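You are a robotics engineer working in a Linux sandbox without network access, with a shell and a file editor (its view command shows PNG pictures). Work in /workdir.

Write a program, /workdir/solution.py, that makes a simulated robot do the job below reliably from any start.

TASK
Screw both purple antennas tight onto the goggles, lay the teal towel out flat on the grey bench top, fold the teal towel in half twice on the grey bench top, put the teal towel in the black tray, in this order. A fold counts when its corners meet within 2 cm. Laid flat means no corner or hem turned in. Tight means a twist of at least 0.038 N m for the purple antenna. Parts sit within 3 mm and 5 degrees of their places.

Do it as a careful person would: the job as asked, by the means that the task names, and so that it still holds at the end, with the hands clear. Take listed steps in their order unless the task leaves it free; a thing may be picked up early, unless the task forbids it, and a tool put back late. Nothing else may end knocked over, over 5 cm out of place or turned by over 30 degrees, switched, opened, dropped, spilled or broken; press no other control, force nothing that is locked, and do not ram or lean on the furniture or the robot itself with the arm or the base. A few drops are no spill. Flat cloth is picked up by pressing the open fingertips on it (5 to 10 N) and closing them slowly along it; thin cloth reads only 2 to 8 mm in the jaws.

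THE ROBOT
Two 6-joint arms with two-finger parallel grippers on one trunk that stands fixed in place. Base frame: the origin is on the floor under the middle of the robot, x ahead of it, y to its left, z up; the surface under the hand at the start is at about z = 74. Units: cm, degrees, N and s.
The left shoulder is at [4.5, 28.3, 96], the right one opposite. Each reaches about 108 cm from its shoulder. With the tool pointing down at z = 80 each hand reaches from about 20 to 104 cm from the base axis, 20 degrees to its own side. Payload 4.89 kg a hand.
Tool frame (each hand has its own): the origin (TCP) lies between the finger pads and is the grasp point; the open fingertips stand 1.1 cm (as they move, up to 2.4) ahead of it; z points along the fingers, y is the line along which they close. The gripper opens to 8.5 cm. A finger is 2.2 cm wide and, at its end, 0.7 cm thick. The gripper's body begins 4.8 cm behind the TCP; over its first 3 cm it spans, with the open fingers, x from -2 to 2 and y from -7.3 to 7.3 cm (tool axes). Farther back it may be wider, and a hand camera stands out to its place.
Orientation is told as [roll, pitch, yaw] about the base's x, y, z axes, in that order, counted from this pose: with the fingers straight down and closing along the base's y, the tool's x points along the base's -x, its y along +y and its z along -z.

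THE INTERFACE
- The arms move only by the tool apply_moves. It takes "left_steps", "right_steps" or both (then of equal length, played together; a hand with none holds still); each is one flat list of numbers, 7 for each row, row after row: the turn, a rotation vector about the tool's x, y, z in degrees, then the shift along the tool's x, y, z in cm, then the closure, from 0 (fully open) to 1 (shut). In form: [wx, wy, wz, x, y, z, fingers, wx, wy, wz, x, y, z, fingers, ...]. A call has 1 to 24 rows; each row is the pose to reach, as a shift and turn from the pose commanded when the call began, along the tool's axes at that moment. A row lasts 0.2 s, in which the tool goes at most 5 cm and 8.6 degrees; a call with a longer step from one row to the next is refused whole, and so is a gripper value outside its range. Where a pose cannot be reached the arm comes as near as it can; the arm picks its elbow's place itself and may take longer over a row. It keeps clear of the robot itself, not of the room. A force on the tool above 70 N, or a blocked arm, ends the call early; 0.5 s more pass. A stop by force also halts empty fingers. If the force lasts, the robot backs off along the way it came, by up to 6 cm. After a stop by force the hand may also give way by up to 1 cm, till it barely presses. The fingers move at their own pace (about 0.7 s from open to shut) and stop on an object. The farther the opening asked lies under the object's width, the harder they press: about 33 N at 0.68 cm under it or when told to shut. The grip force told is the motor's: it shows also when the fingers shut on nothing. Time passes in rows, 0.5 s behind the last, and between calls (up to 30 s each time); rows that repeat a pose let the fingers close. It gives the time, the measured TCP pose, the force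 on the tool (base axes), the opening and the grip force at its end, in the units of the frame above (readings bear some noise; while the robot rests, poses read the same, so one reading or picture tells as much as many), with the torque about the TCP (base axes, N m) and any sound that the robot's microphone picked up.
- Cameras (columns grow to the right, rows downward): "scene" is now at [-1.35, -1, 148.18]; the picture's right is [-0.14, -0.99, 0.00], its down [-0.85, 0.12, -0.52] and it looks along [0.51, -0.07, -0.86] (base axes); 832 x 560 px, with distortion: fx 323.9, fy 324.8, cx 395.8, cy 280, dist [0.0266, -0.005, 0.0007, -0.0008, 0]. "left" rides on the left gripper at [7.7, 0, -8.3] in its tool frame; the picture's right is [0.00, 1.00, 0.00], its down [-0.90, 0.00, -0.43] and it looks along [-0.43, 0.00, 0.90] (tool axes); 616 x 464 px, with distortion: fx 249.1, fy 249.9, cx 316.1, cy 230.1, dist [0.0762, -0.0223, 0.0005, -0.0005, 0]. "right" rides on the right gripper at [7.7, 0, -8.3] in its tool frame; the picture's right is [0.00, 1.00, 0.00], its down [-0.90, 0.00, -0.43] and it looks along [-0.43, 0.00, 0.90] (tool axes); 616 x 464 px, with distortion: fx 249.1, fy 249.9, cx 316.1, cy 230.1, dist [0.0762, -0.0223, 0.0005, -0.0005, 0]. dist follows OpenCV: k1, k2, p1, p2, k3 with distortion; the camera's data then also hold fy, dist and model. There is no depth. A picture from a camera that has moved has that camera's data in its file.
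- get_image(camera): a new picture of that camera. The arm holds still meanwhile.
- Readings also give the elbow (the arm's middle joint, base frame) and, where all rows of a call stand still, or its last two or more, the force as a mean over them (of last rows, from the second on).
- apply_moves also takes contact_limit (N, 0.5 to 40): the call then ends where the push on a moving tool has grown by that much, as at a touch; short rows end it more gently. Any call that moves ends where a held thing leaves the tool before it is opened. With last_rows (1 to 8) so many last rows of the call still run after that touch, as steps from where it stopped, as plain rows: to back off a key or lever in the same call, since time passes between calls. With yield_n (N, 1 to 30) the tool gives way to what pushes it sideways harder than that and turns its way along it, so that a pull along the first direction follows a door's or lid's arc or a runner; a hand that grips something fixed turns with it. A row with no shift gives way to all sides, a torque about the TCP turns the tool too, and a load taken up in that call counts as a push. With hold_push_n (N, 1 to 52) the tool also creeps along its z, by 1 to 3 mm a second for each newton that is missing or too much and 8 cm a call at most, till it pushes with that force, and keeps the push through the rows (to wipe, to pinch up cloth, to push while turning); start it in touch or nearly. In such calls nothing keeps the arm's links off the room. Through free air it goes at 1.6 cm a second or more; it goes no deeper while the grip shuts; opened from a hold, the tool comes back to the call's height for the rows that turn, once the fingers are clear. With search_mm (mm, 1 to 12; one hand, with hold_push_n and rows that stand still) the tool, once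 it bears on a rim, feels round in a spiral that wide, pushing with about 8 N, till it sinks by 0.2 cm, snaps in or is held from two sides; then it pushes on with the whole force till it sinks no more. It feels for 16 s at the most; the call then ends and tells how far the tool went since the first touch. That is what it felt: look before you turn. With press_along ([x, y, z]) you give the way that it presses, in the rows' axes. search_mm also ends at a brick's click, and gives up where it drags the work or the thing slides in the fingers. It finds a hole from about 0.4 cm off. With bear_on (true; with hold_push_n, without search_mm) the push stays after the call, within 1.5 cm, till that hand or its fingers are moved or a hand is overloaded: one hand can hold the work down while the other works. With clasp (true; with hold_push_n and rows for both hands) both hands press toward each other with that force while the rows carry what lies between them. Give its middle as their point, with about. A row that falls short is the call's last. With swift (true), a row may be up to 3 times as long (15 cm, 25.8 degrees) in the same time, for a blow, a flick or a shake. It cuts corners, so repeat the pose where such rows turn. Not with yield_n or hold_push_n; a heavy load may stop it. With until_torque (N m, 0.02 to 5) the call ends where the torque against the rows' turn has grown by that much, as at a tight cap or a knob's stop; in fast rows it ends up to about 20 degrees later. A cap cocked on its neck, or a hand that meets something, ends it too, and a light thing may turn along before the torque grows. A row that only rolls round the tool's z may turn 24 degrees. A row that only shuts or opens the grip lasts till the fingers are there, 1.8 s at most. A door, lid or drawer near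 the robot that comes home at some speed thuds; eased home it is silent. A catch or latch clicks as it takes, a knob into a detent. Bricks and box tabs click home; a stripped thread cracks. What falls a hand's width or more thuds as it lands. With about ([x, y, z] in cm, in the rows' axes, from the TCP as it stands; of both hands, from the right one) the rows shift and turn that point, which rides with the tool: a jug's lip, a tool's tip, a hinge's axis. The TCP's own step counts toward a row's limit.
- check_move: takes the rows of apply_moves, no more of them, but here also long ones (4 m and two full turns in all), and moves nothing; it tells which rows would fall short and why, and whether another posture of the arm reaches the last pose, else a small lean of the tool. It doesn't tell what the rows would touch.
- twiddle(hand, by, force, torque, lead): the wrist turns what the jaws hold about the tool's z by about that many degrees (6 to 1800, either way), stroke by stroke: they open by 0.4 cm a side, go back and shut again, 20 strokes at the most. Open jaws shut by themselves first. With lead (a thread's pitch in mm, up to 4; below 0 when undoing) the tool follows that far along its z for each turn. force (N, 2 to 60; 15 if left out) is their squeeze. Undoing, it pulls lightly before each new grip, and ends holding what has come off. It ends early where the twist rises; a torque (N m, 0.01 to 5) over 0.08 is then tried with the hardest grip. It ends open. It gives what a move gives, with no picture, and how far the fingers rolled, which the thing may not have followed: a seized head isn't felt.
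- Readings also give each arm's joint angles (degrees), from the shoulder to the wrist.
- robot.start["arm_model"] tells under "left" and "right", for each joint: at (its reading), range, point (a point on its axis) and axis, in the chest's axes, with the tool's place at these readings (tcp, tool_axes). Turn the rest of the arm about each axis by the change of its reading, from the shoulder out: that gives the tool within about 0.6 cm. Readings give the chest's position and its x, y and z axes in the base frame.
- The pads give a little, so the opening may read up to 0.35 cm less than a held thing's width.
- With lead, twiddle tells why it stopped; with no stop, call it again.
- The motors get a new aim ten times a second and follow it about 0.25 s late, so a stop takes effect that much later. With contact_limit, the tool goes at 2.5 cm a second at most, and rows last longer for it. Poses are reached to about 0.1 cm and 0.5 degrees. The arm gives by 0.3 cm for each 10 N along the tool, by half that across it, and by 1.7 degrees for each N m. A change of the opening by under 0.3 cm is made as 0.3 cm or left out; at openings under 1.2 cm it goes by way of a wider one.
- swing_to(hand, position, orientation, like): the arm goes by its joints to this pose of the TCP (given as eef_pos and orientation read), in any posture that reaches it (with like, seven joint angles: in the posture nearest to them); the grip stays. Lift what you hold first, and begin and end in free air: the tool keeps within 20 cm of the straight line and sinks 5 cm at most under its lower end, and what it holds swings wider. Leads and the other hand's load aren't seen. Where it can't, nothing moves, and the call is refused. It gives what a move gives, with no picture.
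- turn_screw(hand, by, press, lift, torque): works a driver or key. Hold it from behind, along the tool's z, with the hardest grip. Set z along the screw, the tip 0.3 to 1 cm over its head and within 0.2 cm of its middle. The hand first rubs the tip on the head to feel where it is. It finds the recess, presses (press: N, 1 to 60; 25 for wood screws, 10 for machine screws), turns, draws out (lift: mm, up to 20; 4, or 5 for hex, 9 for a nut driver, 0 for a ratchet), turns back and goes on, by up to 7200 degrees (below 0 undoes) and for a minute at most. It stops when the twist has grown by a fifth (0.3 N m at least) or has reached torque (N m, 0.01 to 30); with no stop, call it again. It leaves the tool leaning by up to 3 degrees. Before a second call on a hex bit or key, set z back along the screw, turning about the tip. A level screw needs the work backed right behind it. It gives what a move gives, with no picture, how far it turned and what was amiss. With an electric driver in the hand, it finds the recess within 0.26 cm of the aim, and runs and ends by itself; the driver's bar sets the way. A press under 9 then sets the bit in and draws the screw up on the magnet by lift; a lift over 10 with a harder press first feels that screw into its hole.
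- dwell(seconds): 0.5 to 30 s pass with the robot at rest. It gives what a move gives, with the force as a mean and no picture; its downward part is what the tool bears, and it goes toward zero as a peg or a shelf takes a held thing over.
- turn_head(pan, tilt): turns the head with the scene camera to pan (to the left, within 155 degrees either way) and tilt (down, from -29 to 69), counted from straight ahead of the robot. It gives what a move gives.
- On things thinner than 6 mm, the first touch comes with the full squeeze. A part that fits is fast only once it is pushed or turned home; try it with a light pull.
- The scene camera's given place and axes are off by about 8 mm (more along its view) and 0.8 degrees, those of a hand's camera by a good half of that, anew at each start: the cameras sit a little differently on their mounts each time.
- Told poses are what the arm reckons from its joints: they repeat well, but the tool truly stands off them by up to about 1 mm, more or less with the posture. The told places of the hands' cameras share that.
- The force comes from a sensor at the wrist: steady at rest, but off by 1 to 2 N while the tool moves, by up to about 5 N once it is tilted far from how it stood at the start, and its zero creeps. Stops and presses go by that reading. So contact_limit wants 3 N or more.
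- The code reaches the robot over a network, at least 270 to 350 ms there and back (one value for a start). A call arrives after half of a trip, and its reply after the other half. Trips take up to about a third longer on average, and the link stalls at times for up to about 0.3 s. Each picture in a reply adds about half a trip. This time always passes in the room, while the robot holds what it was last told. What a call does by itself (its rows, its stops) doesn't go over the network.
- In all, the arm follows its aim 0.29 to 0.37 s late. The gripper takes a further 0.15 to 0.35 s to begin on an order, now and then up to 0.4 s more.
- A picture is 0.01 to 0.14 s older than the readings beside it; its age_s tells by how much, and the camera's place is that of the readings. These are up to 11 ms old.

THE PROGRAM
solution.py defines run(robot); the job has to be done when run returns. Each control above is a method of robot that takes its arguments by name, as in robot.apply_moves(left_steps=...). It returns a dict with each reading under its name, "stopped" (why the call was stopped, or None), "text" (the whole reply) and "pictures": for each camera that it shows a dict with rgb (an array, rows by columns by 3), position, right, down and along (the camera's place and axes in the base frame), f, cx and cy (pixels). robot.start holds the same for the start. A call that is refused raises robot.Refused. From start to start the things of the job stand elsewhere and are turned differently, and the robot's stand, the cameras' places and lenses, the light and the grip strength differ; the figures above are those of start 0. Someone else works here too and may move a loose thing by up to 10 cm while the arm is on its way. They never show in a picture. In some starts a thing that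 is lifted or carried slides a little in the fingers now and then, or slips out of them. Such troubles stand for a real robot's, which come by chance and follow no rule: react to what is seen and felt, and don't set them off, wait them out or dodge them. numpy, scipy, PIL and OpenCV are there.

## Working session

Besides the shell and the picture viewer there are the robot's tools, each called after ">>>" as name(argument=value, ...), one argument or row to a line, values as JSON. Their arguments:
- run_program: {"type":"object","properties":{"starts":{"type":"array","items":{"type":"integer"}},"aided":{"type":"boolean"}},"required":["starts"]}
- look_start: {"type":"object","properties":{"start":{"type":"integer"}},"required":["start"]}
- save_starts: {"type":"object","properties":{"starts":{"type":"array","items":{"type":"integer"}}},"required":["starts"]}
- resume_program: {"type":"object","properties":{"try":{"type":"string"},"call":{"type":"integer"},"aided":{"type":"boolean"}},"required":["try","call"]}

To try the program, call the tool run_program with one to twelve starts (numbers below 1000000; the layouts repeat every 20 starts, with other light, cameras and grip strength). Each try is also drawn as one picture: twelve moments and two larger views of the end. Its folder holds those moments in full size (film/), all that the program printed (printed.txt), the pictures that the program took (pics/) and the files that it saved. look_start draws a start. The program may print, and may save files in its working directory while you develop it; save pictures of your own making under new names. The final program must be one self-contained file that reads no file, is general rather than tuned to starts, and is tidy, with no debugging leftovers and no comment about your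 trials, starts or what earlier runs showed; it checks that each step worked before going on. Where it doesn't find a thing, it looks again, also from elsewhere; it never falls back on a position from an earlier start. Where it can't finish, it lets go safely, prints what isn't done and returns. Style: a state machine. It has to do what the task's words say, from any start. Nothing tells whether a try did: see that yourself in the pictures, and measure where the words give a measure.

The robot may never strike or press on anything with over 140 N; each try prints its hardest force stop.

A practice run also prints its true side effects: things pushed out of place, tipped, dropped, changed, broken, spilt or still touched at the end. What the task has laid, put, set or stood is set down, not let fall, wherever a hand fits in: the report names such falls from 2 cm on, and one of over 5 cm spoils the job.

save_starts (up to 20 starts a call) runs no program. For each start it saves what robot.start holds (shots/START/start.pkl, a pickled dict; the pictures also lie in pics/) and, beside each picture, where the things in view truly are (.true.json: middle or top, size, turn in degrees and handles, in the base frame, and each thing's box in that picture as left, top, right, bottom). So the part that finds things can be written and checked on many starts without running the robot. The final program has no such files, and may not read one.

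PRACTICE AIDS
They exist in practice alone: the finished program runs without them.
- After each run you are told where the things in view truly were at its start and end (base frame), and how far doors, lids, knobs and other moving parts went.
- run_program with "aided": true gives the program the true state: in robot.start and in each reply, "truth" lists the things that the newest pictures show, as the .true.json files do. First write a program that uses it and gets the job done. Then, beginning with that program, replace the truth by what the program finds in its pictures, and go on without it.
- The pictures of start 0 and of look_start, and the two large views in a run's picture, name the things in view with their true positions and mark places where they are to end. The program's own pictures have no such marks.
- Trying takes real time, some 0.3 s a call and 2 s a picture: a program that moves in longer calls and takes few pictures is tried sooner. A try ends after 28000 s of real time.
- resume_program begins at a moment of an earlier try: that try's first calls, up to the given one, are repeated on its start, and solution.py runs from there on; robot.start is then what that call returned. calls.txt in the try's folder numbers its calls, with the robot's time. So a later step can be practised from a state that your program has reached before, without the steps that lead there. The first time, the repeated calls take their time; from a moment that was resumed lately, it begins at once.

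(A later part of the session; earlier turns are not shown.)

```bash
cd /workdir && cat src/g_towel.py
```

```text
# ---------------------------------------------------------------- handling the towel

def fingertips_at(spot, axes, opening, order=None):
    """The pose whose lowest fingertip edge stands at a spot; order is the opening asked, if another."""
    edge = -PAD_HALF_WIDTH * np.sign(axes[2, 0]) * (abs(axes[2, 0]) > 0.1)
    return Pose(spot - axes @ (edge, 0.0, tip_length(opening)), axes, opening if order is None else order)


class ClothHands:
    """Pinches cloth, carries it between two hands and lets it go."""

    def __init__(self, arms, site):
        self.arms, self.site = arms, site
        self.span, self.splay, self.yaws = 0.0, 0.0, {}

    def height(self, clearance):
        """The TCP's height at which shut fingertips stand this far over the bench."""
        return self.site.z + TIP_SHUT + clearance

    def shut_at(self, hand, place, clearance, yaw):
        return self.arms.upright(hand, at(place, self.height(clearance)), yaw, 0.0)

    def park(self, hand):
        return {hand: Pose(at(self.site.parking[hand], self.site.z + 30), attitude(), JAW_MAX)}

    def look(self, place, height=38.0):
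        """See the whole towel from above; None if it is not there."""
        for _ in range(3):
            self.arms.move({LEFT: self.arms.upright(LEFT, at(place - (3.0, 0.0), self.site.z + height), 0.0, JAW_MAX),
                            **self.park(RIGHT)})
            towel = Towel.seen(self.arms.view(LEFT), self.site.z + CLOTH)
            if towel is None or towel.whole and norm(towel.middle - place) < 12.0:
                break
            place = np.maximum(towel.middle, (ARM_NEAR, self.site.parking[RIGHT][1] + 25.0))
        log("LOOK", towel and towel.middle.round(1), tw(self.arms))  # dev
        return towel

    def confirm(self, hands):
        if not all(self.arms.holds(hand) for hand in hands):
            raise Setback("the towel is not in the fingers")

    # Pinching.

    def press(self, places, axes, opening, thickness, push=6.5):
        """Set the open fingertips down at these places till they bear; returns the spots they then aim at."""
        arms = self.arms
        spots = {hand: at(place, self.site.z + thickness) for hand, place in places.items()}

        def descend(rise):
            rows = arms.paths({hand: fingertips_at(spots[hand] + rise * UP, axes[hand], opening) for hand in spots}, 3.0)
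            if arms.play({hand: poses + poses[-1:] * 2 for hand, poses in rows.items()}):
                raise Setback("the fingers met something on their way down")
            return {hand: arms.force(hand)[2] for hand in spots}

        arms.move({hand: fingertips_at(spots[hand] + 9.0 * UP, axes[hand], opening) for hand in spots})
        free = descend(4.0)
        for _ in range(8):
            lacking = {hand: push - force + free[hand] for hand, force in descend(0.0).items()}
            log("  press", ["%.2f %.1f" % (spots[h][2] - 74, push - lacking[h]) for h in spots])  # dev
            if all(-3.5 < lack < 1.8 for lack in lacking.values()):
                return spots
            for hand, lack in lacking.items():
                spots[hand] = spots[hand] - np.clip(0.05 * lack, -1.0, 0.4) * UP
        raise Setback("the fingers found no footing")

    def gather(self, spots, axes, opening):
        """Shut the pressed fingers slowly, drawing back as they lengthen, and lift what they have gathered."""
        arms = self.arms
        for _ in range(4):
            widths = [*np.arange(max(map(arms.width, spots)) - 0.45, 1.2, -0.45), *[0.0] * 5]
            rolls = [0.1 * (-1) ** k for k in range(len(widths) - 1)] + [0.0]
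            if not arms.play({hand: [fingertips_at(spot + 0.22 * (width == 0) * UP, axes[hand] @ turn(UP, roll), before, width)
                                     for before, width, roll in zip([max(map(arms.width, spots))] + widths, widths, rolls)]
                              for hand, spot in spots.items()}):
                break
        for _ in range(3):
            if not arms.play({hand: [arms.aim[hand].but(shift=rise * UP, opening=0.0) for rise in (1.0, 2.5)]
                              for hand in spots}):
                break
        arms.note(arms.reading, list(spots))

    def pinch_axes(self, hand, corner, yaw, lean):
        """Tool axes with both fingertips level, leaning by this much or by as little more as the arm needs."""
        low, high = (at(corner.tip + corner.inward, self.site.z + rise) for rise in (2.0, 13.0))
        for more in sorted(range(-30, 31, 5), key=abs):
            axes = attitude(yaw, lean + more, yaw if heading(yaw) @ corner.inward > 0 else yaw + 180.0)
            if self.arms.reaches(hand, high, axes) and self.arms.cramped(hand, low, axes) <= 0:
                return axes
        return self.arms.upright(hand, low if self.arms.cramped(hand, low) > 0 else high, yaw, 0.0).axes

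    def pinch(self, corners, yaws, layers, bites, leans=None):
        """Look at each corner from close by and pinch it up; a hand that misses tries again.

        For a deep bite the fingers land on the bare bench beside the tip and slide in, so that no layer stays behind.
        """
        arms, corners, leans = self.arms, dict(corners), leans or {}
        opening = min(2 * max(bites.values()) + 3.8, JAW_MAX)
        for attempt in range(3):
            hands = [hand for hand in corners if not self.arms.holds(hand)]
            if not hands:
                break
            if attempt:
                self.release(hands)
            above = {hand: at(corners[hand].tip + corners[hand].inward, self.site.z + 13) for hand in hands}
            axes = {hand: self.pinch_axes(hand, corners[hand], yaws[hand], leans.get(hand, 0)) for hand in hands}
            arms.move({hand: Pose(above[hand], axes[hand], opening) for hand in hands})
            places, slides = {}, {}
            for hand in hands:
                corner = Towel(arms.view(hand), self.site.z + min(layers, 3) * CLOTH).corner_near(corners[hand], 4.0)
                depth = bites[hand] + 0.3 * (corner.angle < 75) + 0.2 * (axes[hand][2, 2] > -0.98) + 0.5 * attempt
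                corners[hand], slides[hand] = corner, (depth - 0.6) * (bites[hand] > 1.8) * corner.inward
                places[hand] = corner.tip + depth * corner.inward - slides[hand]
            spots = self.press(places, axes, opening, 0.0, 6.5 if layers == 1 else 4.5)
            if any(slide.any() for slide in slides.values()):
                spots = {hand: spot + at(slides[hand], 0.0) for hand, spot in spots.items()}
                arms.move({hand: fingertips_at(spots[hand], axes[hand], opening) for hand in hands}, step=0.5)
            self.gather(spots, axes, opening)
            for h in hands: c = corners[h]; d = min(corners_now(arms) - arms.aim[h].position, key=norm); log("PQ", h, attempt, layers, "ang %.0f w %.2f along %.1f lat %.1f z %.1f" % (c.angle, arms.width(h), d[:2] @ c.inward, np.cross(c.inward, d[:2]), d[2]), "t", arms.reading["t"])  # dev
        self.confirm(corners)
        return corners

    def drag(self, hand, place, shift, yaw):
        """Bear lightly on the folded towel at a place and slide it."""
        arms = self.arms
        above = arms.upright(hand, at(place, self.site.z + 12.0), yaw, 2.5)
        arms.move({hand: [above, fingertips_at(at(place, self.site.z + 5.0), above.axes, 2.5)]})
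        arms.play(arms.paths({hand: fingertips_at(at(place, self.site.z + 1.2), above.axes, 2.5)}, 0.3), contact_limit=3.0)
        arms.rest(hands=[hand])
        end = arms.upright(hand, arms.aim[hand].position + at(shift, 0.0), yaw, 2.5)
        arms.move({hand: end}, step=0.8)
        arms.move({hand: end.but(shift=12 * UP)})

    def release(self, hands, opening=4.5):
        """Open slowly and draw the fingers off along their length."""
        arms = self.arms
        arms.jaws(dict.fromkeys(hands, opening), rows=3)
        arms.move({hand: arms.aim[hand].but(shift=-12 * arms.aim[hand].axes[:, 2]) for hand in hands})

    # Carrying with both hands.

    def link_hands(self, splay=0.0):
        """From now on both hands keep their span and turn with the line between them, leaning apart by splay."""
        _, line, self.span = self.line()
        self.splay, self.yaws = splay, {hand: self.arms.yaw(hand) - line for hand in HANDS}

    def line(self):
        """The middle between the hands, the azimuth from the right to the left one, and their span."""
        left, right = (self.arms.aim[hand].position for hand in HANDS)
        return (left + right) / 2, azimuth(left - right), norm((left - right)[:2])

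    def tauten(self, length, stride=0.5):
        """Part the hands until the hem between them is just straight."""
        arms, pulls = self.arms, []
        middle, line, span = self.line()
        for self.span in np.arange(min(span, length - 0.5) - 0.2, length + 0.3, stride):
            self.carry([(middle[:2], middle[2] - self.height(0.0), line)])
            pulls.append((arms.force(RIGHT) - arms.force(LEFT))[:2] @ heading(line) / 2)
            if pulls[-1] > min(pulls) + 1.0:
                self.span -= 0.4
                break
        log("TAUT", "%.1f -> %.1f" % (span, self.span), np.round(pulls, 1), [arms.width(h) for h in HANDS])  # dev

    def carry(self, stations, step=3.5):
        """Lead the linked hands through stations: their middle (x, y), their clearance, their line's azimuth."""
        middle, line, _ = self.line()
        last, goals = np.array([*middle, line]), {hand: [] for hand in HANDS}
        for place, clearance, line in stations:
            station = np.array([*place, self.height(clearance), last[3] + wrap(line - last[3])])
            for q in np.linspace(last, station, 2 + int(abs(station[3] - last[3]) / 15))[1:]:
                for hand in HANDS:
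                    position = q[:3] + at(SIDE[hand] * self.span / 2 * heading(q[3]), 0.0)
                    pose = self.arms.upright(hand, position, q[3] + self.yaws[hand], 0.0)
                    goals[hand].append(pose.but(axes=turn(at(heading(q[3] + 90), 0.0), SIDE[hand] * self.splay) @ pose.axes))
            last = station
        self.arms.move(goals, step)
        self.confirm(HANDS)

    def take_edge(self, corners, later_middle):
        """Pinch two corners that will hang side by side, the right hand's on the right."""
        turning = wrap(90.0 - azimuth(corners[LEFT].tip - corners[RIGHT].tip))
        half = norm(corners[LEFT].tip - corners[RIGHT].tip) / 2
        yaws = {}
        for hand, corner in corners.items():
            later = later_middle + (0.0, SIDE[hand] * half)
            yaws[hand] = azimuth(corner.inward)
            if abs(self.arms.wrist_turn(hand, later, yaws[hand] + turning)) > 110:
                yaws[hand] = self.arms.easier_yaw(hand, corner.tip, yaws[hand], later, turning)
        self.pinch(corners, yaws, 1, dict.fromkeys(HANDS, 0.6))
        self.link_hands()

    def let_go(self):
        """Lay what the hands may hold on the free lane, and rise with open jaws."""
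        arms, site = self.arms, self.site
        held = [hand for hand in HANDS if arms.holds(hand)]
        if held:
            places = np.array([arms.aim[hand].position[:2] for hand in held])
            shift = np.maximum((site.near + 18.0, site.right) - places.min(axis=0), 0.0)
            top = max(site.z + 40.0 * (shift[1] > 5.0), site.z + 16.0, *(arms.aim[hand].position[2] for hand in held))
            for share, z in ((0.0, top), (1.0, top), (1.0, site.z + 5.0)):
                arms.play(arms.paths({hand: arms.upright(hand, at(place + share * shift, z), arms.yaw(hand), 0.0)
                                      for hand, place in zip(held, places)}, 3.0))
        arms.jaws(dict.fromkeys(HANDS, 5.0))
        for hand in HANDS:
            aim = arms.aim[hand]
            arms.play(arms.paths({hand: aim.but(at(aim.position, max(aim.position[2], site.z + 21.0)))}, 4.0))


class TowelWork(ClothHands):
    """Spreads, folds and stows the towel, using the free lane of the bench."""

    AHEAD = np.array([1.0, 0.0])

    def lane(self):
        """The middle of the place where the towel is spread."""
        return np.array([self.site.near + TOWEL_SHORT / 2, self.site.right + TOWEL_LONG / 2])

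    # Spreading.

    def retrieve(self, near):
        """With the right hand, find the towel wherever it lies, take it by its bulk and lay it on the lane."""
        arms, site = self.arms, self.site
        arms.move(self.park(LEFT))

        def cloth_in(view):
            places = find_paint(view, "teal", site.z)
            return places if len(places) > 200 else None

        places = site.search("the towel", cloth_in, near)
        places = site.search("the towel", cloth_in, places.mean(axis=0))
        depth = spatial.cKDTree(places).query_ball_point(places, 4.0, return_length=True) / 200
        place = places[np.argmax(4.0 * depth + [min(site.clearance(place), 7.0) for place in places])]
        above = arms.upright(RIGHT, at(place, site.z + 16.0), 0.0, 6.5)
        arms.move({RIGHT: above})
        arms.play(arms.paths({RIGHT: fingertips_at(at(place, site.z), above.axes, 6.5)}, 0.5), contact_limit=4.0)
        arms.jaws({RIGHT: 0.0}, rows=16, hold_push_n=6.0)
        arms.move({RIGHT: self.shut_at(RIGHT, place, 44.0, 0.0)}, step=3.0)
        self.confirm([RIGHT])
        end = np.array([site.near + 14.0, site.right + 6.0])
        arms.move({RIGHT: [self.shut_at(RIGHT, end + (0.0, aside), clearance, 0.0) for aside, clearance in ((0.0, 44.0), (6.0, 4.0))]})
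        self.release([RIGHT], 6.5)

    def free_corner(self, towel):
        """The most corner-like tip of a heap that the left hand can take without touching anything else, or None."""
        def merit(corner):
            return min(self.site.clearance(corner.tip), 12.0) - abs(corner.angle - 85.0) / 15.0

        return max((corner for corner in towel.corners() if self.arms.reaches(LEFT, at(corner.tip, self.height(3.0)))
                    and self.site.clearance(corner.tip) > 5.0 and corner.tip[0] > self.site.front + 3.0), key=merit, default=None)

    def draw_out(self, corner, layers, bite):
        """Hang the towel from a corner and lay it along the lane; returns its far end and how far off that is."""
        arms, site = self.arms, self.site
        start, lane = np.array([site.near + 2.0, site.right - 3.0]), 68.0
        way = heading(lane)
        turning = wrap(lane + 180.0 - azimuth(corner.inward))
        yaw = arms.easier_yaw(LEFT, corner.tip, azimuth(corner.inward), start + 30 * way, turning)
        corner = self.pinch({LEFT: corner}, {LEFT: yaw}, layers, {LEFT: bite})[LEFT]
        arms.move({LEFT: [self.shut_at(LEFT, corner.tip + (0.0, 4.0), 24.0, yaw),
                          self.shut_at(LEFT, start + 6 * way, 50.0, yaw + turning),
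                          self.shut_at(LEFT, start, 56.0, yaw + turning)]})
        self.confirm([LEFT])
        arms.move({LEFT: [self.shut_at(LEFT, start + run * way, clearance, yaw + turning)
                          for run, clearance in ((16.0, 49.0), (32.0, 37.0), (62.0, 7.0), (68.0, 2.0))]}, step=4.0)
        self.confirm([LEFT])
        arms.move({RIGHT: arms.upright(RIGHT, at(start + 18 * way, site.z + 24.0), lane, JAW_MAX)})
        towel, held = Towel(arms.view(RIGHT), site.z + CLOTH), arms.aim[LEFT].position[:2]
        tail = max(towel.corners(), key=lambda c: norm(c.tip - held), default=None)
        if tail is None:
            raise Setback("the towel's far end is not in view")
        log("TAIL", tail.tip.round(1), "%.0f %.0f len %.1f" % (tail.angle, azimuth(tail.inward), norm(tail.tip - held)), tw(arms))  # dev
        return tail, norm(tail.tip - held)

    def lay_diagonal(self, tail):
        """With one corner in the left hand, take the opposite one and lay the towel out between them."""
        arms, site = self.arms, self.site
        self.pinch({RIGHT: tail}, {RIGHT: azimuth(tail.inward)}, 1, {RIGHT: 0.8})
        self.link_hands()
        end = np.array([site.near + 1.0, site.right])
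        line = next((line for line in range(90, 55, -5)
                     if arms.reaches(RIGHT, at(end + (TOWEL_SHORT + 1) * heading(line - 56), self.height(2.0)))), 60)
        middle, back = end + 25 * heading(line), heading(line - 90)
        self.carry([(middle + 16 * back, 27.0, line), (middle + 32 * back, 25.0, line)], step=4.5)
        self.tauten(np.hypot(TOWEL_LONG, TOWEL_SHORT) - 1.5, 1.2)
        self.carry([(middle + run * back, clearance, line) for run, clearance in ((25, 19), (6, 4), (0, 0.7))])
        self.release(HANDS)

    def open_heap(self, corner):
        """Work from any tip of a heap to two opposite corners, and lay the towel out between those."""
        for attempt in range(3):
            if attempt:
                self.release([LEFT])
                self.arms.move(self.park(RIGHT))
            corner, length = self.draw_out(corner, *((1, 0.8) if attempt else (2, 1.5)))
            if length > (45.0 if attempt else 48.0):
                break
        self.lay_diagonal(corner)

    def hang_by_hem(self, corners, start, way):
        """Take the corners of a long hem and hang the towel over a place, from which it will go this way."""
        self.take_edge(corners, start)
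        middle, line, _ = self.line()
        self.carry([(middle[:2] + 2 * way, 13.0, line), (start + 7 * way, TOWEL_SHORT + 5, 90), (start, TOWEL_SHORT + 2, 90)], 4.5)
        self.tauten(TOWEL_LONG)

    def lay_flat(self, first, second):
        """Hang the towel from the corners of a long hem and draw it onto the bench."""
        site = self.site
        outward = first.tip[1] < second.tip[1]
        way = self.AHEAD if outward else -self.AHEAD
        end = np.array([max(site.near, site.front + 11.0) + TOWEL_SHORT if outward else site.near + 1.0, self.lane()[1]])
        start = end - (TOWEL_SHORT + 9) * way
        self.hang_by_hem({RIGHT: first, LEFT: second} if outward else {LEFT: first, RIGHT: second}, start, way)
        self.carry([(start + 12 * way, TOWEL_SHORT - 4, 90), (end - 5 * way, 4.0, 90), (end, 0.5, 90)], step=3.0)
        self.release(HANDS)

    # Folding.

    def tips_below(self, middle, width, layers):
        """The two corners of the draped towel's lower end, which lies at about this place under the hands."""
        return {hand: Towel(self.arms.view(hand), self.site.z + layers * CLOTH).corner_near(
            Corner(middle + (0.0, SIDE[hand] * width / 2), (1.0, -SIDE[hand])), 8.0).tip for hand in HANDS}

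    def fold_once(self, towel):
        """Hang the towel from its near long hem, drape it onto the bench and bring that hem back onto the other.

        Returns the middle of the strip that this makes.
        """
        frame = towel.frame()
        k = min((k for k in range(4) if sides_of(frame)[k] > 36), key=lambda k: frame[k, 0] + frame[(k + 1) % 4, 0])
        start = np.array([max(self.site.front + 2.0, 40.0), self.lane()[1]])
        rep = Rep2(self.arms, 1)  # dev
        self.hang_by_hem({LEFT: corner_of(frame, k), RIGHT: corner_of(frame, k + 1)}, start, self.AHEAD)
        self.carry([(start + run * self.AHEAD, clearance, 90)
                    for run, clearance in ((4, TOWEL_SHORT - 4), (18, 16.5), (28, 12), (18, 9.5), (14, 7.5))], step=3.0)
        rep("UNDER", start)  # dev
        tips = self.tips_below(start + 6.5 * self.AHEAD, TOWEL_LONG, 1)
        line = azimuth(tips[LEFT] - tips[RIGHT])
        back = heading(line - 90)
        end = tips[LEFT] + (P["s"] - self.span / 2) * heading(line) + P["b"] * back
        self.carry([(end + run * back, clearance, line) for run, clearance in ((4, 4.5), (1.2, 2.1), (0, 0.6))], step=1.5)
        self.release(HANDS)
        rep("FOLD1", end)  # dev
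        return end + TOWEL_SHORT / 4 * back

    def take_strip(self, frame):
        """Pinch the right end of the halved towel, the left hand at its two loose corners."""
        arms, k = self.arms, right_end(frame, TOWEL_LONG)
        loose, creased = corner_of(frame, k), corner_of(frame, k + 1)
        way = unit(frame[k - 1] - frame[k])
        self.rep = Rep(arms, frame[k - 1], way, heading(azimuth(way) - 90)); self.rep("START")  # dev
        arms.move({RIGHT: arms.upright(RIGHT, at(creased.tip + (7, -12), self.site.z + 20), azimuth(creased.inward), 6.0)})
        self.pinch({LEFT: loose}, {LEFT: azimuth(loose.inward)}, 2, {LEFT: P["bite"]})
        held = arms.aim[LEFT]
        axes = turn(at(way, 0.0), -26.0) @ held.axes
        arms.move({LEFT: held.but(held.position + TIP_SHUT * (held.axes - axes)[:, 2] - 0.8 * UP, axes)})
        self.pinch({RIGHT: creased}, {RIGHT: azimuth(creased.inward)}, 2, {RIGHT: 1.0}, leans={RIGHT: 10})
        self.rep("GRIP")  # dev
        self.link_hands(splay=12.0)

    def drape_strip(self, home):
        """Brush the hanging strip onto the bench and come back over it; returns the corners of its lower end."""
        self.carry([(home + run * self.AHEAD, clearance, 90) for run, clearance in (
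            (-8, TOWEL_LONG + 1), (-6, TOWEL_LONG - 3.5), (6, TOWEL_LONG - 7.5), (28, 23), (40, 15), (32, 16), (24, 13), (19, 9.5))], step=3.0)
        return self.tips_below(home + 12.0 * self.AHEAD, TOWEL_SHORT / 2, 2)

    def fold_again(self, towel):
        """Drape the halved towel from its right end in the same way; returns the place of the four corners."""
        arms, site, ahead = self.arms, self.site, self.AHEAD
        self.take_strip(towel.frame())
        middle, line, span = self.line()
        self.span = span - 0.6
        home = np.array([max(site.front + 7.0, 38.0), max(site.right + 6.0, 10.0)])
        self.carry([(middle[:2] + 3 * heading(line - 90), 14.0, line), (home + 8 * ahead + (0, 4), TOWEL_LONG + 4, 90),
                    (home, TOWEL_LONG + 3, 90)], step=4.0)
        self.tauten(span + 1.0)
        rep = self.rep; rep.o, rep.w, rep.a = home + (0, self.span / 2), ahead, np.array([0, -1.0])  # dev
        tips = self.drape_strip(home)
        line = azimuth(tips[LEFT] - tips[RIGHT])
        back = heading(line - 90)
        end = tips[LEFT] - (P["across"] + self.span / 2) * heading(line) + P["along"] * back
        log("  under", (tips[LEFT] - home).round(1), (tips[RIGHT] - home).round(1), "span %.1f" % self.span); rep.o = tips[LEFT]  # dev
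        self.carry([(end + run * back, clearance, line) for run, clearance in ((4, 5.6), (1.2, 2.7), (0, 1.4))], step=1.5)
        rep("LAID")  # dev
        self.release([RIGHT], 3.5)
        rep("RIGHT")  # dev
        self.release([LEFT], 5.0)
        rep("FOLD2")  # dev
        return tips[LEFT]

    # Stowing.

    def stow(self, towel, near):
        """Pinch all four corners, carry the towel by them and draw it into the tray."""
        arms, site, frame = self.arms, self.site, towel.frame()
        k = int(np.argmin(np.linalg.norm(frame - near, axis=1)))
        corner, bite = towel.corner_near(corner_of(frame, k), 6.0), 3.8
        long_side = max(frame[(k + 1) % 4] - frame[k], frame[k - 1] - frame[k], key=norm)
        body = frame.mean(axis=0) - corner.tip - bite * corner.inward
        if not arms.reaches(RIGHT, at(corner.tip + 1.0, site.z + 13.0)):
            shift = np.array([min(0.0, max(site.near + 3.0, 48.0) - corner.tip[0]), -8.0])
            self.drag(LEFT, frame.mean(axis=0), shift, azimuth(long_side) + 90.0)
            corner.tip += shift
            self.rep.o = self.rep.o + shift; self.rep("DRAG")  # dev
        arms.move(self.park(LEFT))
        site.find_tray_again()
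        turning = wrap(site.tray_heading - azimuth(long_side))
        end = site.tray - turn(UP, turning)[:2, :2] @ body + 1.5 * heading(site.tray_heading)
        trail, length = heading(azimuth(body) + turning), 2 * norm(body) + bite
        start, outward = end + length * trail, azimuth(-corner.inward)
        yaw = min((outward, outward + 180.0), key=lambda yaw: max(
            abs(arms.wrist_turn(RIGHT, place, yaw + turned))
            for place, turned in ((corner.tip, 0.0), (start, turning), (end, turning))))
        arms.move({RIGHT: arms.upright(RIGHT, at(corner.tip, site.z + 24.0), yaw, JAW_MAX)})
        grip = self.pinch({RIGHT: corner}, {RIGHT: yaw}, 4, {RIGHT: bite})[RIGHT].tip + bite * corner.inward
        self.rep("SGRIP")  # dev

        def leaning(place, clearance, lean, turned=turning):
            poses = (fingertips_at(at(place, site.z + clearance), attitude(yaw + turned, tilt, outward + turned), 0.0)
                     for tilt in range(lean, 0, -5))
            return (next((pose for pose in poses if arms.reaches(RIGHT, pose.position, pose.axes)), None)
                    or self.shut_at(RIGHT, place, clearance, yaw + turned))

        arms.move({RIGHT: [leaning(grip + shift, clearance, lean, 0.0) for shift, clearance, lean in (
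            ((-1, 0), 6, 25), ((-3, -2), 14, 50), ((-3, -6), 24, 70), ((-1, -10), length + 13, 70))]}, step=3.0)
        self.rep("HANG")  # dev
        arms.move({RIGHT: [leaning(start - 2 * trail, length + 13, 70), leaning(start, length + 2, 70)]}, step=3.5)
        self.confirm([RIGHT])
        arms.move({RIGHT: [leaning(start - 6 * trail, length - 5, 70), leaning(end + 6 * trail, 8, 35),
                           leaning(end + 1.5 * trail, 3, 0), leaning(end, 0.9, 0)]}, step=2.5)
        self.rep.o = end - bite * heading(outward + turning + 180.0); self.rep.w, self.rep.a = heading(azimuth(self.rep.w) + turning), heading(azimuth(self.rep.a) + turning); self.rep("STOWED")  # dev
        self.release([RIGHT], 7.0)
        self.rep("END")  # dev
```

```bash
cd /workdir && cat src/h_main.py dev/f4.py dev/e44.py dev/e43.py dev/util.py
```

```text
# ---------------------------------------------------------------- the job

class Job:
    """The state machine. Each state is a method that returns the next state, the last one None."""

    MOST_STATES, MOST_SETBACKS = 90, 14

    def __init__(self, robot):
        self.robot, self.arms = robot, Arms(robot)
        self.site = Site(self.arms)
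        self.antennas, self.cloth = None, TowelWork(self.arms, self.site)
        self.undone = ["screw the antennas on", "lay the towel flat", "fold the towel twice", "put the towel in the tray"]
        self.setbacks = 0
        self.antenna = self.place = self.stud = self.towel = self.corners = None
        self.misses = self.lays = 0

    def run(self):
        state = self.prepare
        for _ in range(self.MOST_STATES):
            log("STATE", state.__name__, "t %.0f" % self.arms.reading["t"])  # dev
            try:
                state = state()
            except (Setback, self.robot.Refused) as trouble:
                log("SETBACK", trouble, brief(self.arms, LEFT), brief(self.arms, RIGHT), ants(self.arms), tw(self.arms)); self.arms.view("scene")  # dev
                print("setback:", str(trouble)[:60])
                self.setbacks += 1
                state = self.recover if self.setbacks <= self.MOST_SETBACKS else None
            if state is None:
                break
        self.finish()

    def working_on_towel(self):
        return "screw the antennas on" not in self.undone

    def done(self, step):
        self.undone = [other for other in self.undone if other != step]

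    # Setting out, recovering and ending.

    def prepare(self):
        arms, site = self.arms, self.site
        for hand in HANDS:
            if not arms.calibrate(hand):
                arms.mount.pop(hand)
        arms.move(self.cloth.park(LEFT))
        site.survey()
        site.feel_top(site.free_spot())
        self.antennas = AntennaWork(arms, site)
        return self.choose_antenna

    def let_go(self):
        self.arms.rest(hands=HANDS)
        (self.antennas if self.antennas and not self.working_on_towel() else self.cloth).let_go()

    def recover(self):
        self.let_go()
        if self.antennas is None:
            return self.prepare
        if self.working_on_towel():
            self.place = self.cloth.lane()
            return self.spread
        return self.survey

    def finish(self):
        try:
            self.let_go()
            self.arms.move({**self.cloth.park(LEFT), **self.cloth.park(RIGHT)})
        except (Setback, self.robot.Refused) as trouble:
            print("the hands could not be parked:", trouble)
        print("not done: " + ", ".join(self.undone) if self.undone else "the job is done")

    # The antennas.

    def survey(self):
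        self.site.survey()
        return self.choose_antenna

    def choose_antenna(self):
        site, goggles = self.site, self.site.goggles
        if self.stud is not None:
            self.stud = min(goggles.studs, key=lambda stud: norm(stud - self.stud))
            if not any(stud is self.stud for stud in goggles.bare):
                return self.take_seated
            self.stud = None
        if not goggles.bare:
            self.done("screw the antennas on")
            self.place = site.teal.mean(axis=0) if len(site.teal) else self.cloth.lane()
            return self.spread
        self.antennas.spot = site.free_spot()
        self.place = min(site.caps, key=lambda cap: norm(cap - self.antennas.spot), default=goggles.middle)
        return self.examine

    def examine(self):
        site, work = self.site, self.antennas
        self.antenna = work.examine(self.place, self.misses)
        if self.antenna is None:
            self.misses += 1
            self.place = site.search("a loose antenna", lambda view: min(
                find_caps(view, site.z, site.goggles), key=lambda cap: norm(cap - self.place), default=None), self.place, 26.0)
            return self.survey if self.misses % 3 == 0 else self.examine
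        if self.antenna.slope > 65.0:
            return self.seat
        return self.stand if work.ready_to_stand(self.antenna) else self.fetch

    def fetch(self):
        self.antennas.fetch(self.antenna, self.setbacks)
        self.place = self.antennas.spot
        return self.examine

    def stand(self):
        self.antennas.stand(self.antenna)
        self.place = self.antennas.spot
        return self.examine

    def seat(self):
        work = self.antennas
        foot = work.take_upright(self.antenna)
        nut = work.nut_in_hand(self.arms.view(RIGHT))
        self.stud = work.locate_stud(nut)
        work.seat(self.stud, foot, nut)
        return self.tighten

    def take_seated(self):
        self.antennas.take_upright(self.antennas.locate_seated(self.stud))
        return self.tighten

    def tighten(self):
        self.antennas.screw()
        self.stud = None
        return self.survey

    # The towel.

    def retrieve(self):
        self.cloth.retrieve(self.place)
        self.place = self.cloth.lane() - (0.0, 12.0)
        return self.spread

    def spread(self):
        cloth = self.cloth
        self.undone = ["lay the towel flat", "fold the towel twice", "put the towel in the tray"]
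        self.towel = towel = cloth.look(self.place)
        if towel is None:
            return self.retrieve
        f = towel.frame(); log("SEEN 0 sides", sides_of(f).round(1), "misfit %.1f creased %.1f area %.0f" % (towel.misfit(f), towel.creased(f), towel.area), [round(h[0], 2) for h in towel.long_hems()])  # dev
        if towel.lies_flat():
            self.done("lay the towel flat")
            return self.fold_once
        self.place, hem = cloth.lane(), towel.hem_to_lay_by(trust_folds=self.lays == 0)
        if hem and self.lays < 3:
            self.lays += 1
            cloth.lay_flat(*hem)
            return self.spread
        self.lays, corner = 0, cloth.free_corner(towel)
        if corner is None:
            self.place = towel.middle
            return self.retrieve
        cloth.open_heap(corner)
        return self.spread

    def folded_to(self, short, long, slack):
        self.towel = self.cloth.look(self.place)
        t = self.towel; f = t.frame(); log("SEEN sides", sides_of(f).round(1), "misfit %.1f creased %.1f area %.0f" % (t.misfit(f), t.creased(f), t.area))  # dev
        return self.towel is not None and self.towel.lies_as(short, long, slack)

    def fold_once(self):
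        self.lays = 0
        self.place = self.cloth.fold_once(self.towel)
        return self.fold_again if self.folded_to(TOWEL_SHORT / 2 + 0.5, TOWEL_LONG, 1.3) else self.spread

    def fold_again(self):
        self.corners = self.cloth.fold_again(self.towel)
        self.place = self.corners + (TOWEL_LONG / 4, -TOWEL_SHORT / 4)
        if not self.folded_to(TOWEL_SHORT / 2 + 0.8, TOWEL_LONG / 2, P["slack"]):
            return self.spread
        self.done("fold the towel twice")
        return self.stow

    def stow(self):
        self.cloth.stow(self.towel, self.corners)
        return self.check_tray

    def check_tray(self):
        site = self.site
        towel = site.search("the towel", lambda view: Towel.seen(view, site.z + 1.5), site.tray - (2.0, 0.0))
        f = towel.frame(); log("TRAY sides", sides_of(f).round(1), "misfit %.1f" % towel.misfit(f), (towel.middle - site.tray).round(1), site.in_tray(towel.ring))  # dev
        if site.in_tray(towel.ring) and towel.lies_as(TOWEL_SHORT / 2 + 0.8, TOWEL_LONG / 2, P["slack"] + 0.5):
            self.done("put the towel in the tray")
            return None
        self.place = towel.middle
        return self.retrieve


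def run(robot):
    Job(robot).run()
def setup(robot, near, right, front):
    job = Job(robot); A, site = job.arms, job.site
    site.near, site.right, site.front = near, right, front; site.parking[RIGHT] = (45.0, min(-28.0, right - 35.0))
    A.calibrate(LEFT)
    return job, A, site, job.cloth
class Rep3(Rep):
    pass
def hem_pinch(W, hand, hem, inward, yaw, depth, tilt=6.0, fixed=1.0, push=6.0):
    """closing along inward; the inner finger lands depth inside the hem"""
    arms = W.arms; opening = depth + 1.0
    axes = attitude(yaw, tilt, azimuth(inward)); rise = np.sin(np.radians(tilt))
    spot = W.press({hand: hem + (depth - opening / 2) * inward}, {hand: axes}, opening, (opening / 2 + 0.35) * rise, push)[hand]
    for _ in range(4):
        widths = [*np.arange(arms.width(hand) - 0.4, 1.4, -0.4), *[0.0] * 5]
        befores = [arms.width(hand)] + widths
        rolls = [0.1 * (-1) ** k for k in range(len(widths) - 1)] + [0.0]
        rows = [fingertips_at(spot + at(fixed * (opening - max(b, 1.0)) / 2 * inward, 0.15 * (w == 0)), axes @ turn(UP, r), b, w) for b, w, r in zip(befores, widths, rolls)]
        if not arms.play({hand: rows}): break
    for _ in range(3):
        if not arms.play({hand: [arms.aim[hand].but(shift=r * UP, opening=0.0) for r in (1.0, 2.5)]}): break
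    arms.note(arms.reading, [hand])
def tipsof(A, hand):
    p = A.measured(hand); return p.position + TIP_SHUT * p.axes[:, 2]
def classic(W, towel, P, left_first=True):
    arms, site = W.arms, W.site; frame = towel.frame(); k = right_end(frame, TOWEL_LONG)
    # frame[k] near right, k+1 far right, k+2 far left, k-1 near left
    goal, corner, crease = (frame[k], frame[k - 1], frame[(k + 2) % 4]) if left_first else (frame[k - 1], frame[k], frame[(k + 1) % 4])
    way, across = unit(goal - corner), unit(crease - corner)
    rep = W.rep = Rep(arms, goal, way, across); rep("START")
    yaw = azimuth(across)
    hem_pinch(W, LEFT, corner + P["inset"] * across, way, yaw, P["depth"], P["tilt"], P["fixed"])
    t = tipsof(arms, LEFT); rep("GRIP"); log("   tips %.1f %.1f %.1f w %.2f" % ((t[:2] - goal) @ way, (t[:2] - goal) @ across, t[2] - 74, arms.width(LEFT)))
    arms.view(LEFT); W.confirm([LEFT])
    def pose(run, rise, lean):
        return fingertips_at(at(goal + run * way + P["inset"] * across, site.z + rise), attitude(yaw, lean, azimuth(-way)), 0.0)
    L = P["lean"]
    arms.move({LEFT: [pose(-38, 8, -15), pose(-30, 14, -10), pose(-21, 16.5, 0.3 * L), pose(-13, 14, 0.7 * L), pose(-8, 9.5, L)]}, step=3.0)
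    rep("UNDER"); arms.view(LEFT); arms.view("scene"); W.confirm([LEFT])
    e, low = P["end"], P["low"]
    arms.move({LEFT: [pose(e - 3, low + 3.5, L), pose(e - 0.5, low + 1, L), pose(e, low, L)]}, step=1.5)
    rep("LAID"); arms.view(LEFT)
    w = P["open"]
    def inner(run, rise, lean, width):
        axes = attitude(yaw, lean, azimuth(-way)); side = np.sign(axes[:2, 1] @ -way)
        tip = at(goal + run * way + P["inset"] * across, site.z + rise)
        return Pose(tip - axes @ (0.0, side * width / 2, tip_length(width)), axes, width)
    rows = [inner(e + 0.1, low + 0.3, L, 0.6).but(opening=1.5)] * 2 + [inner(e + 0.2, low + 0.3 + 0.1 * k, L * (1 - k / 5), 0.6 + k * (w - 0.6) / 5).but(opening=min(w, 1.5 + k * 0.8)) for k in range(1, 6)]
    arms.play({LEFT: rows}); rep("OPEN"); arms.view(LEFT)
    arms.move({LEFT: [inner(e + 1.5, P["brush"], 0, w), inner(P["off"], P["brush"], 0, w)]}, step=1.0); rep("BRUSH")
    arms.move({LEFT: inner(P["off"], 12, 0, w)})
    rep("FOLD2"); arms.view(LEFT)
    return goal, way, across
def classic2(W, towel, P):
    arms, site = W.arms, W.site; frame = towel.frame(); k = right_end(frame, TOWEL_LONG)
    goal, corner, crease = frame[k - 1], frame[k], frame[(k + 1) % 4]
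    way = unit(goal - corner); across = heading(azimuth(way) - 90)
    rep = W.rep = Rep(arms, goal, way, across); rep("START")
    yaws = {LEFT: azimuth(across), RIGHT: azimuth(across) + 180 - P.get("skew", 0)}
    inset = {LEFT: P["inset"], RIGHT: (crease - corner) @ across - P["rinset"]}
    depth, tilt = P["depth"], P["tilt"]; opening = depth + 1.0; rise = np.sin(np.radians(tilt))
    def ax(h, lean): return turn(at(way, 0), -SIDE[h] * P["splay"][h]) @ attitude(yaws[h], lean, azimuth(-way))
    hem = {h: corner + inset[h] * across + way * inset[h] / 14.7 * ((crease - corner) @ way) for h in HANDS}
    axes = {h: ax(h, -tilt) for h in HANDS}
    arms.move({h: fingertips_at(at(hem[h] + (-SIDE[h] * 8) * across, site.z + 18), axes[h], opening) for h in HANDS})
    spots = W.press({h: hem[h] + (depth - opening / 2) * way for h in HANDS}, axes, opening, (opening / 2 + 0.35) * rise, P["push"])
    for _ in range(4):
        w0 = max(map(arms.width, HANDS)); widths = [*np.arange(w0 - 0.4, 1.4, -0.4), *[0.0] * 5]
        rolls = [0.1 * (-1) ** k for k in range(len(widths) - 1)] + [0.0]
        if not arms.play({h: [fingertips_at(spots[h] + at(P["fixed"] * (opening - max(b, 1.0)) / 2 * way, 0.15 * (w == 0)), axes[h] @ turn(UP, r), b, w) for b, w, r in zip([w0] + widths, widths, rolls)] for h in HANDS}): break
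    for _ in range(3):
        if not arms.play({h: [arms.aim[h].but(shift=r * UP, opening=0.0) for r in (1.0, 2.5)] for h in HANDS}): break
    arms.note(arms.reading, HANDS)
    t = tipsof(arms, LEFT); rep("GRIP"); log("   tips %.1f %.1f %.1f w %.2f %.2f" % ((t[:2] - goal) @ way, (t[:2] - goal) @ across, t[2] - 74, arms.width(LEFT), arms.width(RIGHT)))
    arms.view(LEFT); W.confirm(HANDS)
    def poses(stations, origin):
        return {h: [fingertips_at(at(origin + run * way + (inset[h] + SIDE[h] * 0.15) * across, site.z + up), ax(h, lean), 0.0) for run, up, lean in stations] for h in HANDS}
    L = P["lean"]; D = P["drag"]; goal = goal - D * way
    arms.move(poses([(-27, 9, -10), (-35, 15, -15), (-23, 16.5, 0.3 * L), (-13, 14, 0.7 * L), (-9, 10, L)], goal), step=3.0)
    tip = Towel(arms.view(LEFT), site.z + 2 * CLOTH).corner_near(Corner(goal, across - way), 8.0).tip; log("   tip", (tip - goal).round(1)); rep.o = goal = tip
    rep("UNDER"); arms.view("scene"); W.confirm(HANDS)
    e, low = P["end"], P["low"]
    arms.move(poses([(e - 3, low + 3.5, L), (e - 0.5, low + 1, L), (e, low, L)], goal), step=1.5)
    rep("LAID"); arms.view(LEFT)
    w = P["open"]
    def inner(h, run, up, lean, width, order=None):
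        a = ax(h, lean); side = np.sign(a[:2, 1] @ -way)
        p = fingertips_at(at(goal + run * way + inset[h] * across, site.z + up), a, width, order)
        return p.but(shift=-side * width / 2 * a[:, 1])
    arms.play({h: [inner(h, e + 0.1, low + 0.3, L, 0.6, 1.5)] * 2 + [inner(h, e + 0.2, low + 0.3 + 0.1 * k, L * (1 - k / 5), 0.6 + k * (w - 0.6) / 5, min(w, 1.5 + k * 0.8)) for k in range(1, 6)] for h in HANDS})
    rep("OPEN"); arms.view(LEFT)
    arms.move({h: [inner(h, e + 1.5, P["brush"], 0, w), inner(h, P["off"], P["brush"], 0, w)] for h in HANDS}, step=1.0); rep("BRUSH")
    arms.move({h: inner(h, P["off"], 12, 0, w).but(shift=at(-SIDE[h] * 6 * across, 0)) for h in HANDS})
    rep("FOLD2"); arms.view(LEFT); arms.move(W.park(RIGHT))
    return goal, way, across
def run(robot):
    job, A, site, W = setup(robot, 38.5, 0.0, 35.0)
    t = W.look(np.array([56.0, 22.0]))
    P = dict(inset=2.0, rinset=2.0, splay={LEFT: 20, RIGHT: 6}, depth=3.6, tilt=6.0, fixed=1.0, push=6.0, lean=0, end=-2.5, low=1.6, open=3.5, off=2.0, brush=1.6, drag=21)
    try: g, _, _ = classic2(W, t, P)
    except Setback as e: log("SETBACK", e); g = np.array([48, 25.0])
    A.move({LEFT: A.upright(LEFT, at(g + (3, -8), 96), 0, 8.5)}); A.view(LEFT)
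H = TOWEL_LONG
# stations: run, clearance, aside, tilt (L higher), lean (fingers toward the robot), extra span, twist (hands yawed inward)
def st(run, c, aside=0, tilt=0, lean=0, more=0, twist=0): return np.array([run, c, aside, tilt, lean, more, twist], float)
BACK = [st(40, 15), st(32, 16), st(24, 13), st(19, 9.5)]
def brush(**k): return [st(-8, H + 3, **k), st(-6, H - 3.5, **k), st(6, H - 7.5, **k), st(28, 23)]
DR = {
 "base": (brush(), 3.0),
 "crease": ([st(-8, H + 4, -4, 2.6), st(-6, H - 3.5, -4, 2.6), st(6, H - 8.5, -2, 2.6), st(28, 23)], 3.0),
 "loose": ([st(-8, H + 4, 4, -2.6), st(-6, H - 3.5, 4, -2.6), st(6, H - 8.5, 2, -2.6), st(28, 23)], 3.0),
 "slantL": ([st(-8, H + 2, -8), st(-6, H - 3.5, -6), st(4, H - 7.5, 4), st(28, 23)], 3.0),
 "slantR": ([st(-8, H + 2, 12), st(-6, H - 3.5, 10), st(4, H - 7.5, 0), st(28, 23)], 3.0),
 "lean": (brush(lean=25), 3.0),
 "twist": (brush(twist=25), 3.0),
 "untwist": (brush(twist=-25), 3.0),
 "fast": ([st(-8, H + 2), st(6, H - 4), st(28, 23)], 9.0),
 "tips": ([st(-8, H + 2), st(-6, H - 4), st(2, H - 9), st(6, H - 3.5), st(16, H - 3.5), st(20, H - 9), st(34, 22)], 3.0),
 "reverse": ([st(6, H + 2), st(4, H - 4), st(-8, H - 8), st(-6, H - 2.5), st(4, H - 3.5), st(10, H - 8), st(30, 23)], 3.0),
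}
def carry2(W, home, stations, step):
    arms = W.arms; goals = {h: [] for h in HANDS}
    for run, c, aside, tilt, lean, more, twist in stations:
        half = np.sqrt((W.span + more) ** 2 - tilt ** 2) / 2
        for h in HANDS:
            p = at(home + (run, aside + SIDE[h] * half), W.height(c) + SIDE[h] * tilt / 2)
            pose = arms.upright(h, p, 90 + W.yaws[h] - SIDE[h] * twist, 0.0)
            ax = turn((-1, 0, 0), SIDE[h] * W.splay) @ pose.axes
            ax2 = turn((0, 1, 0), lean) @ ax
            goals[h].append(Pose(p + TIP_SHUT * (ax - ax2)[:, 2], ax2, 0.0))
    stopped = arms.play(arms.paths(goals, step), **({"swift": True} if step > 5 else {}))
    if stopped: raise Setback(stopped)
    W.confirm(HANDS)
def run(robot):
    global P
    order = [0, 1, 3, 6, 7, 9, 10, 13, 16, 17, 12, 2, 4, 5, 8, 11, 14, 15, 18, 19]; V = order.index(layout(robot.start))
    names = list(DR)[1:]; names = names[V % 10:] + names[:V % 10]
    P = dict(s=(-0.2, 0.5)[V % 2], b=-0.4, bite=(1.5, 1.5, 2.4)[V % 3], across=1.0, along=1.0, slack=5.0)
    log(P)
    job = Job(robot); job.MOST_SETBACKS = 2
    A, site, W = job.arms, job.site, job.cloth
    def drape(home):
        rep = W.rep
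        for n, name in enumerate(["base"] + names + ["base"]):
            stations, step = DR[name]
            try:
                if n: carry2(W, home, [st(16, 25), st(8, H + 4)], 4.5)
                carry2(W, home, stations[:1], 3.0); A.rest(0.8); rep.o = home + (0, W.span / 2); rep("H " + name)
                carry2(W, home, stations[1:], step); carry2(W, home, BACK, 3.5)
                A.view(RIGHT); rep("U " + name)
            except Setback as e:
                log("FAIL", name, e); W.confirm(HANDS)
        return W.tips_below(home + 12.0 * W.AHEAD, TOWEL_SHORT / 2, 2)
    W.drape_strip = drape
    def prepare():
        for h in HANDS: A.calibrate(h)
        A.move(job.cloth.park(LEFT)); site.survey(); job.antennas = 1; job.done("screw the antennas on")
        job.place = site.teal.mean(axis=0) if len(site.teal) else job.cloth.lane(); log("SITE", site.near, site.right, site.front, job.place)
        return job.spread
    job.prepare = prepare
    sp = job.spread
    def spread(): return sp() if A.reading["t"] < 230 else None
    job.spread = spread
    def stow(): return None
    job.stow = stow
    try: job.run()
    except Exception as e:
        import traceback; log(traceback.format_exc()); print("EXC", e)

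# ---- dev helpers
import pickle, os
def things(r, name):
    return [o for o in r.get("truth", []) if o["name"] == name]
def log(*a):
    with open("log.txt", "a") as f: print(*a, file=f)
def brief(A, h):
    r = A.reading
    return "t %.1f %s %s F %s w %.2f gf %.1f %s" % (r["t"], r[h + "_eef_pos"], r[h + "_orientation"], r[h + "_ft_force"], r[h + "_gripper_width"], r[h + "_grasp_force"], (r["stopped"] or "")[:150])
def tw(A):
    t = things(A.reading, "teal towel")
    return (t[0]["own_corners"], t[0]["lies_open"], t[0]["top_z"]) if t else None
def ants(A):
    return [(o["centre"], o["yaw"], o["tilt"]) for o in things(A.reading, "purple antenna") + things(A.reading, "video goggles")]
def true_studs(A):
    return [(np.array(o["centre"][:2]) + k * 5.45 * heading(o["yaw"]) + 3.4 * heading(o["yaw"] - 90)).round(2) for o in things(A.reading, "video goggles") for k in (1, -1)]
def corners_now(A): return np.array(tw(A)[0])
class Rep:
    def __init__(s, A, origin, way, across):
        c = corners_now(A); s.A, s.o, s.w, s.a = A, origin, way, across
        u = (c[:, :2] - origin) @ way; i = np.argsort(-u); lo = sorted(i[:2], key=lambda k: c[k, 2]); hi = sorted(i[2:], key=lambda k: -c[k, 2])
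        s.order = [lo[0], lo[1], hi[0], hi[1]]
    def __call__(s, name):
        c = corners_now(s.A); log(name, " ".join("%s(%.1f %.1f %.1f)" % (n, (c[i, :2] - s.o) @ s.w, (c[i, :2] - s.o) @ s.a, c[i, 2] - 74) for n, i in zip("CDBA", s.order)), "max %.1f" % spatial.distance.pdist(c[:, :2]).max(), tw(s.A)[1:], "F %.1f" % norm(s.A.force(LEFT)))
class Rep2:
    def __init__(s, A, layers):
        c = corners_now(A); s.A = A; i = np.argsort(-c[:, 1]); key = (lambda k: c[k, 0]) if layers == 1 else (lambda k: c[k, 2])
        s.order = sorted(i[:2], key=key) + sorted(i[2:], key=key); s.names = ("Ln", "Lf", "Rn", "Rf") if layers == 1 else "CDAB"
        if layers == 2 and hasattr(A, "low"): s.order = sorted(i[:2], key=lambda k: k not in A.low) + sorted(i[2:], key=lambda k: k not in A.low)
    def __call__(s, name, origin=None):
        c = corners_now(s.A); o = c[:, :2].mean(axis=0) if origin is None else origin
        if name == "HANG" and s.names != "CDAB": s.A.low = list(np.argsort(c[:, 0])[:2])
        log(name, " ".join("%s(%.1f %.1f %.1f)" % (n, *(c[i, :2] - o), c[i, 2] - 74) for n, i in zip(s.names, s.order)), "m%.1f" % spatial.distance.pdist(c[:, :2]).max(), tw(s.A)[1:])
LAYOUTS = [[31.5, -10.3], [41.7, -35.2], [49.7, -9.7], [45.1, -24.2], [49.9, -23.1], [35.6, -13.6], [35.1, -13.2], [40.3, -16.4], [43.9, -14.4], [41.3, -12.8], [47.6, -18.3], [46.4, -28.5], [30.9, -9.5], [43.9, -18.8], [49.6, -26.7], [31.9, -14.1], [39.0, -25.7], [35.4, -25.6], [53.7, -29.3], [55.5, -4.1]]
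def layout(s0): return int(np.argmin(np.linalg.norm(np.array(LAYOUTS) - things(s0, 'video goggles')[0]['centre'][:2], axis=1)))
```

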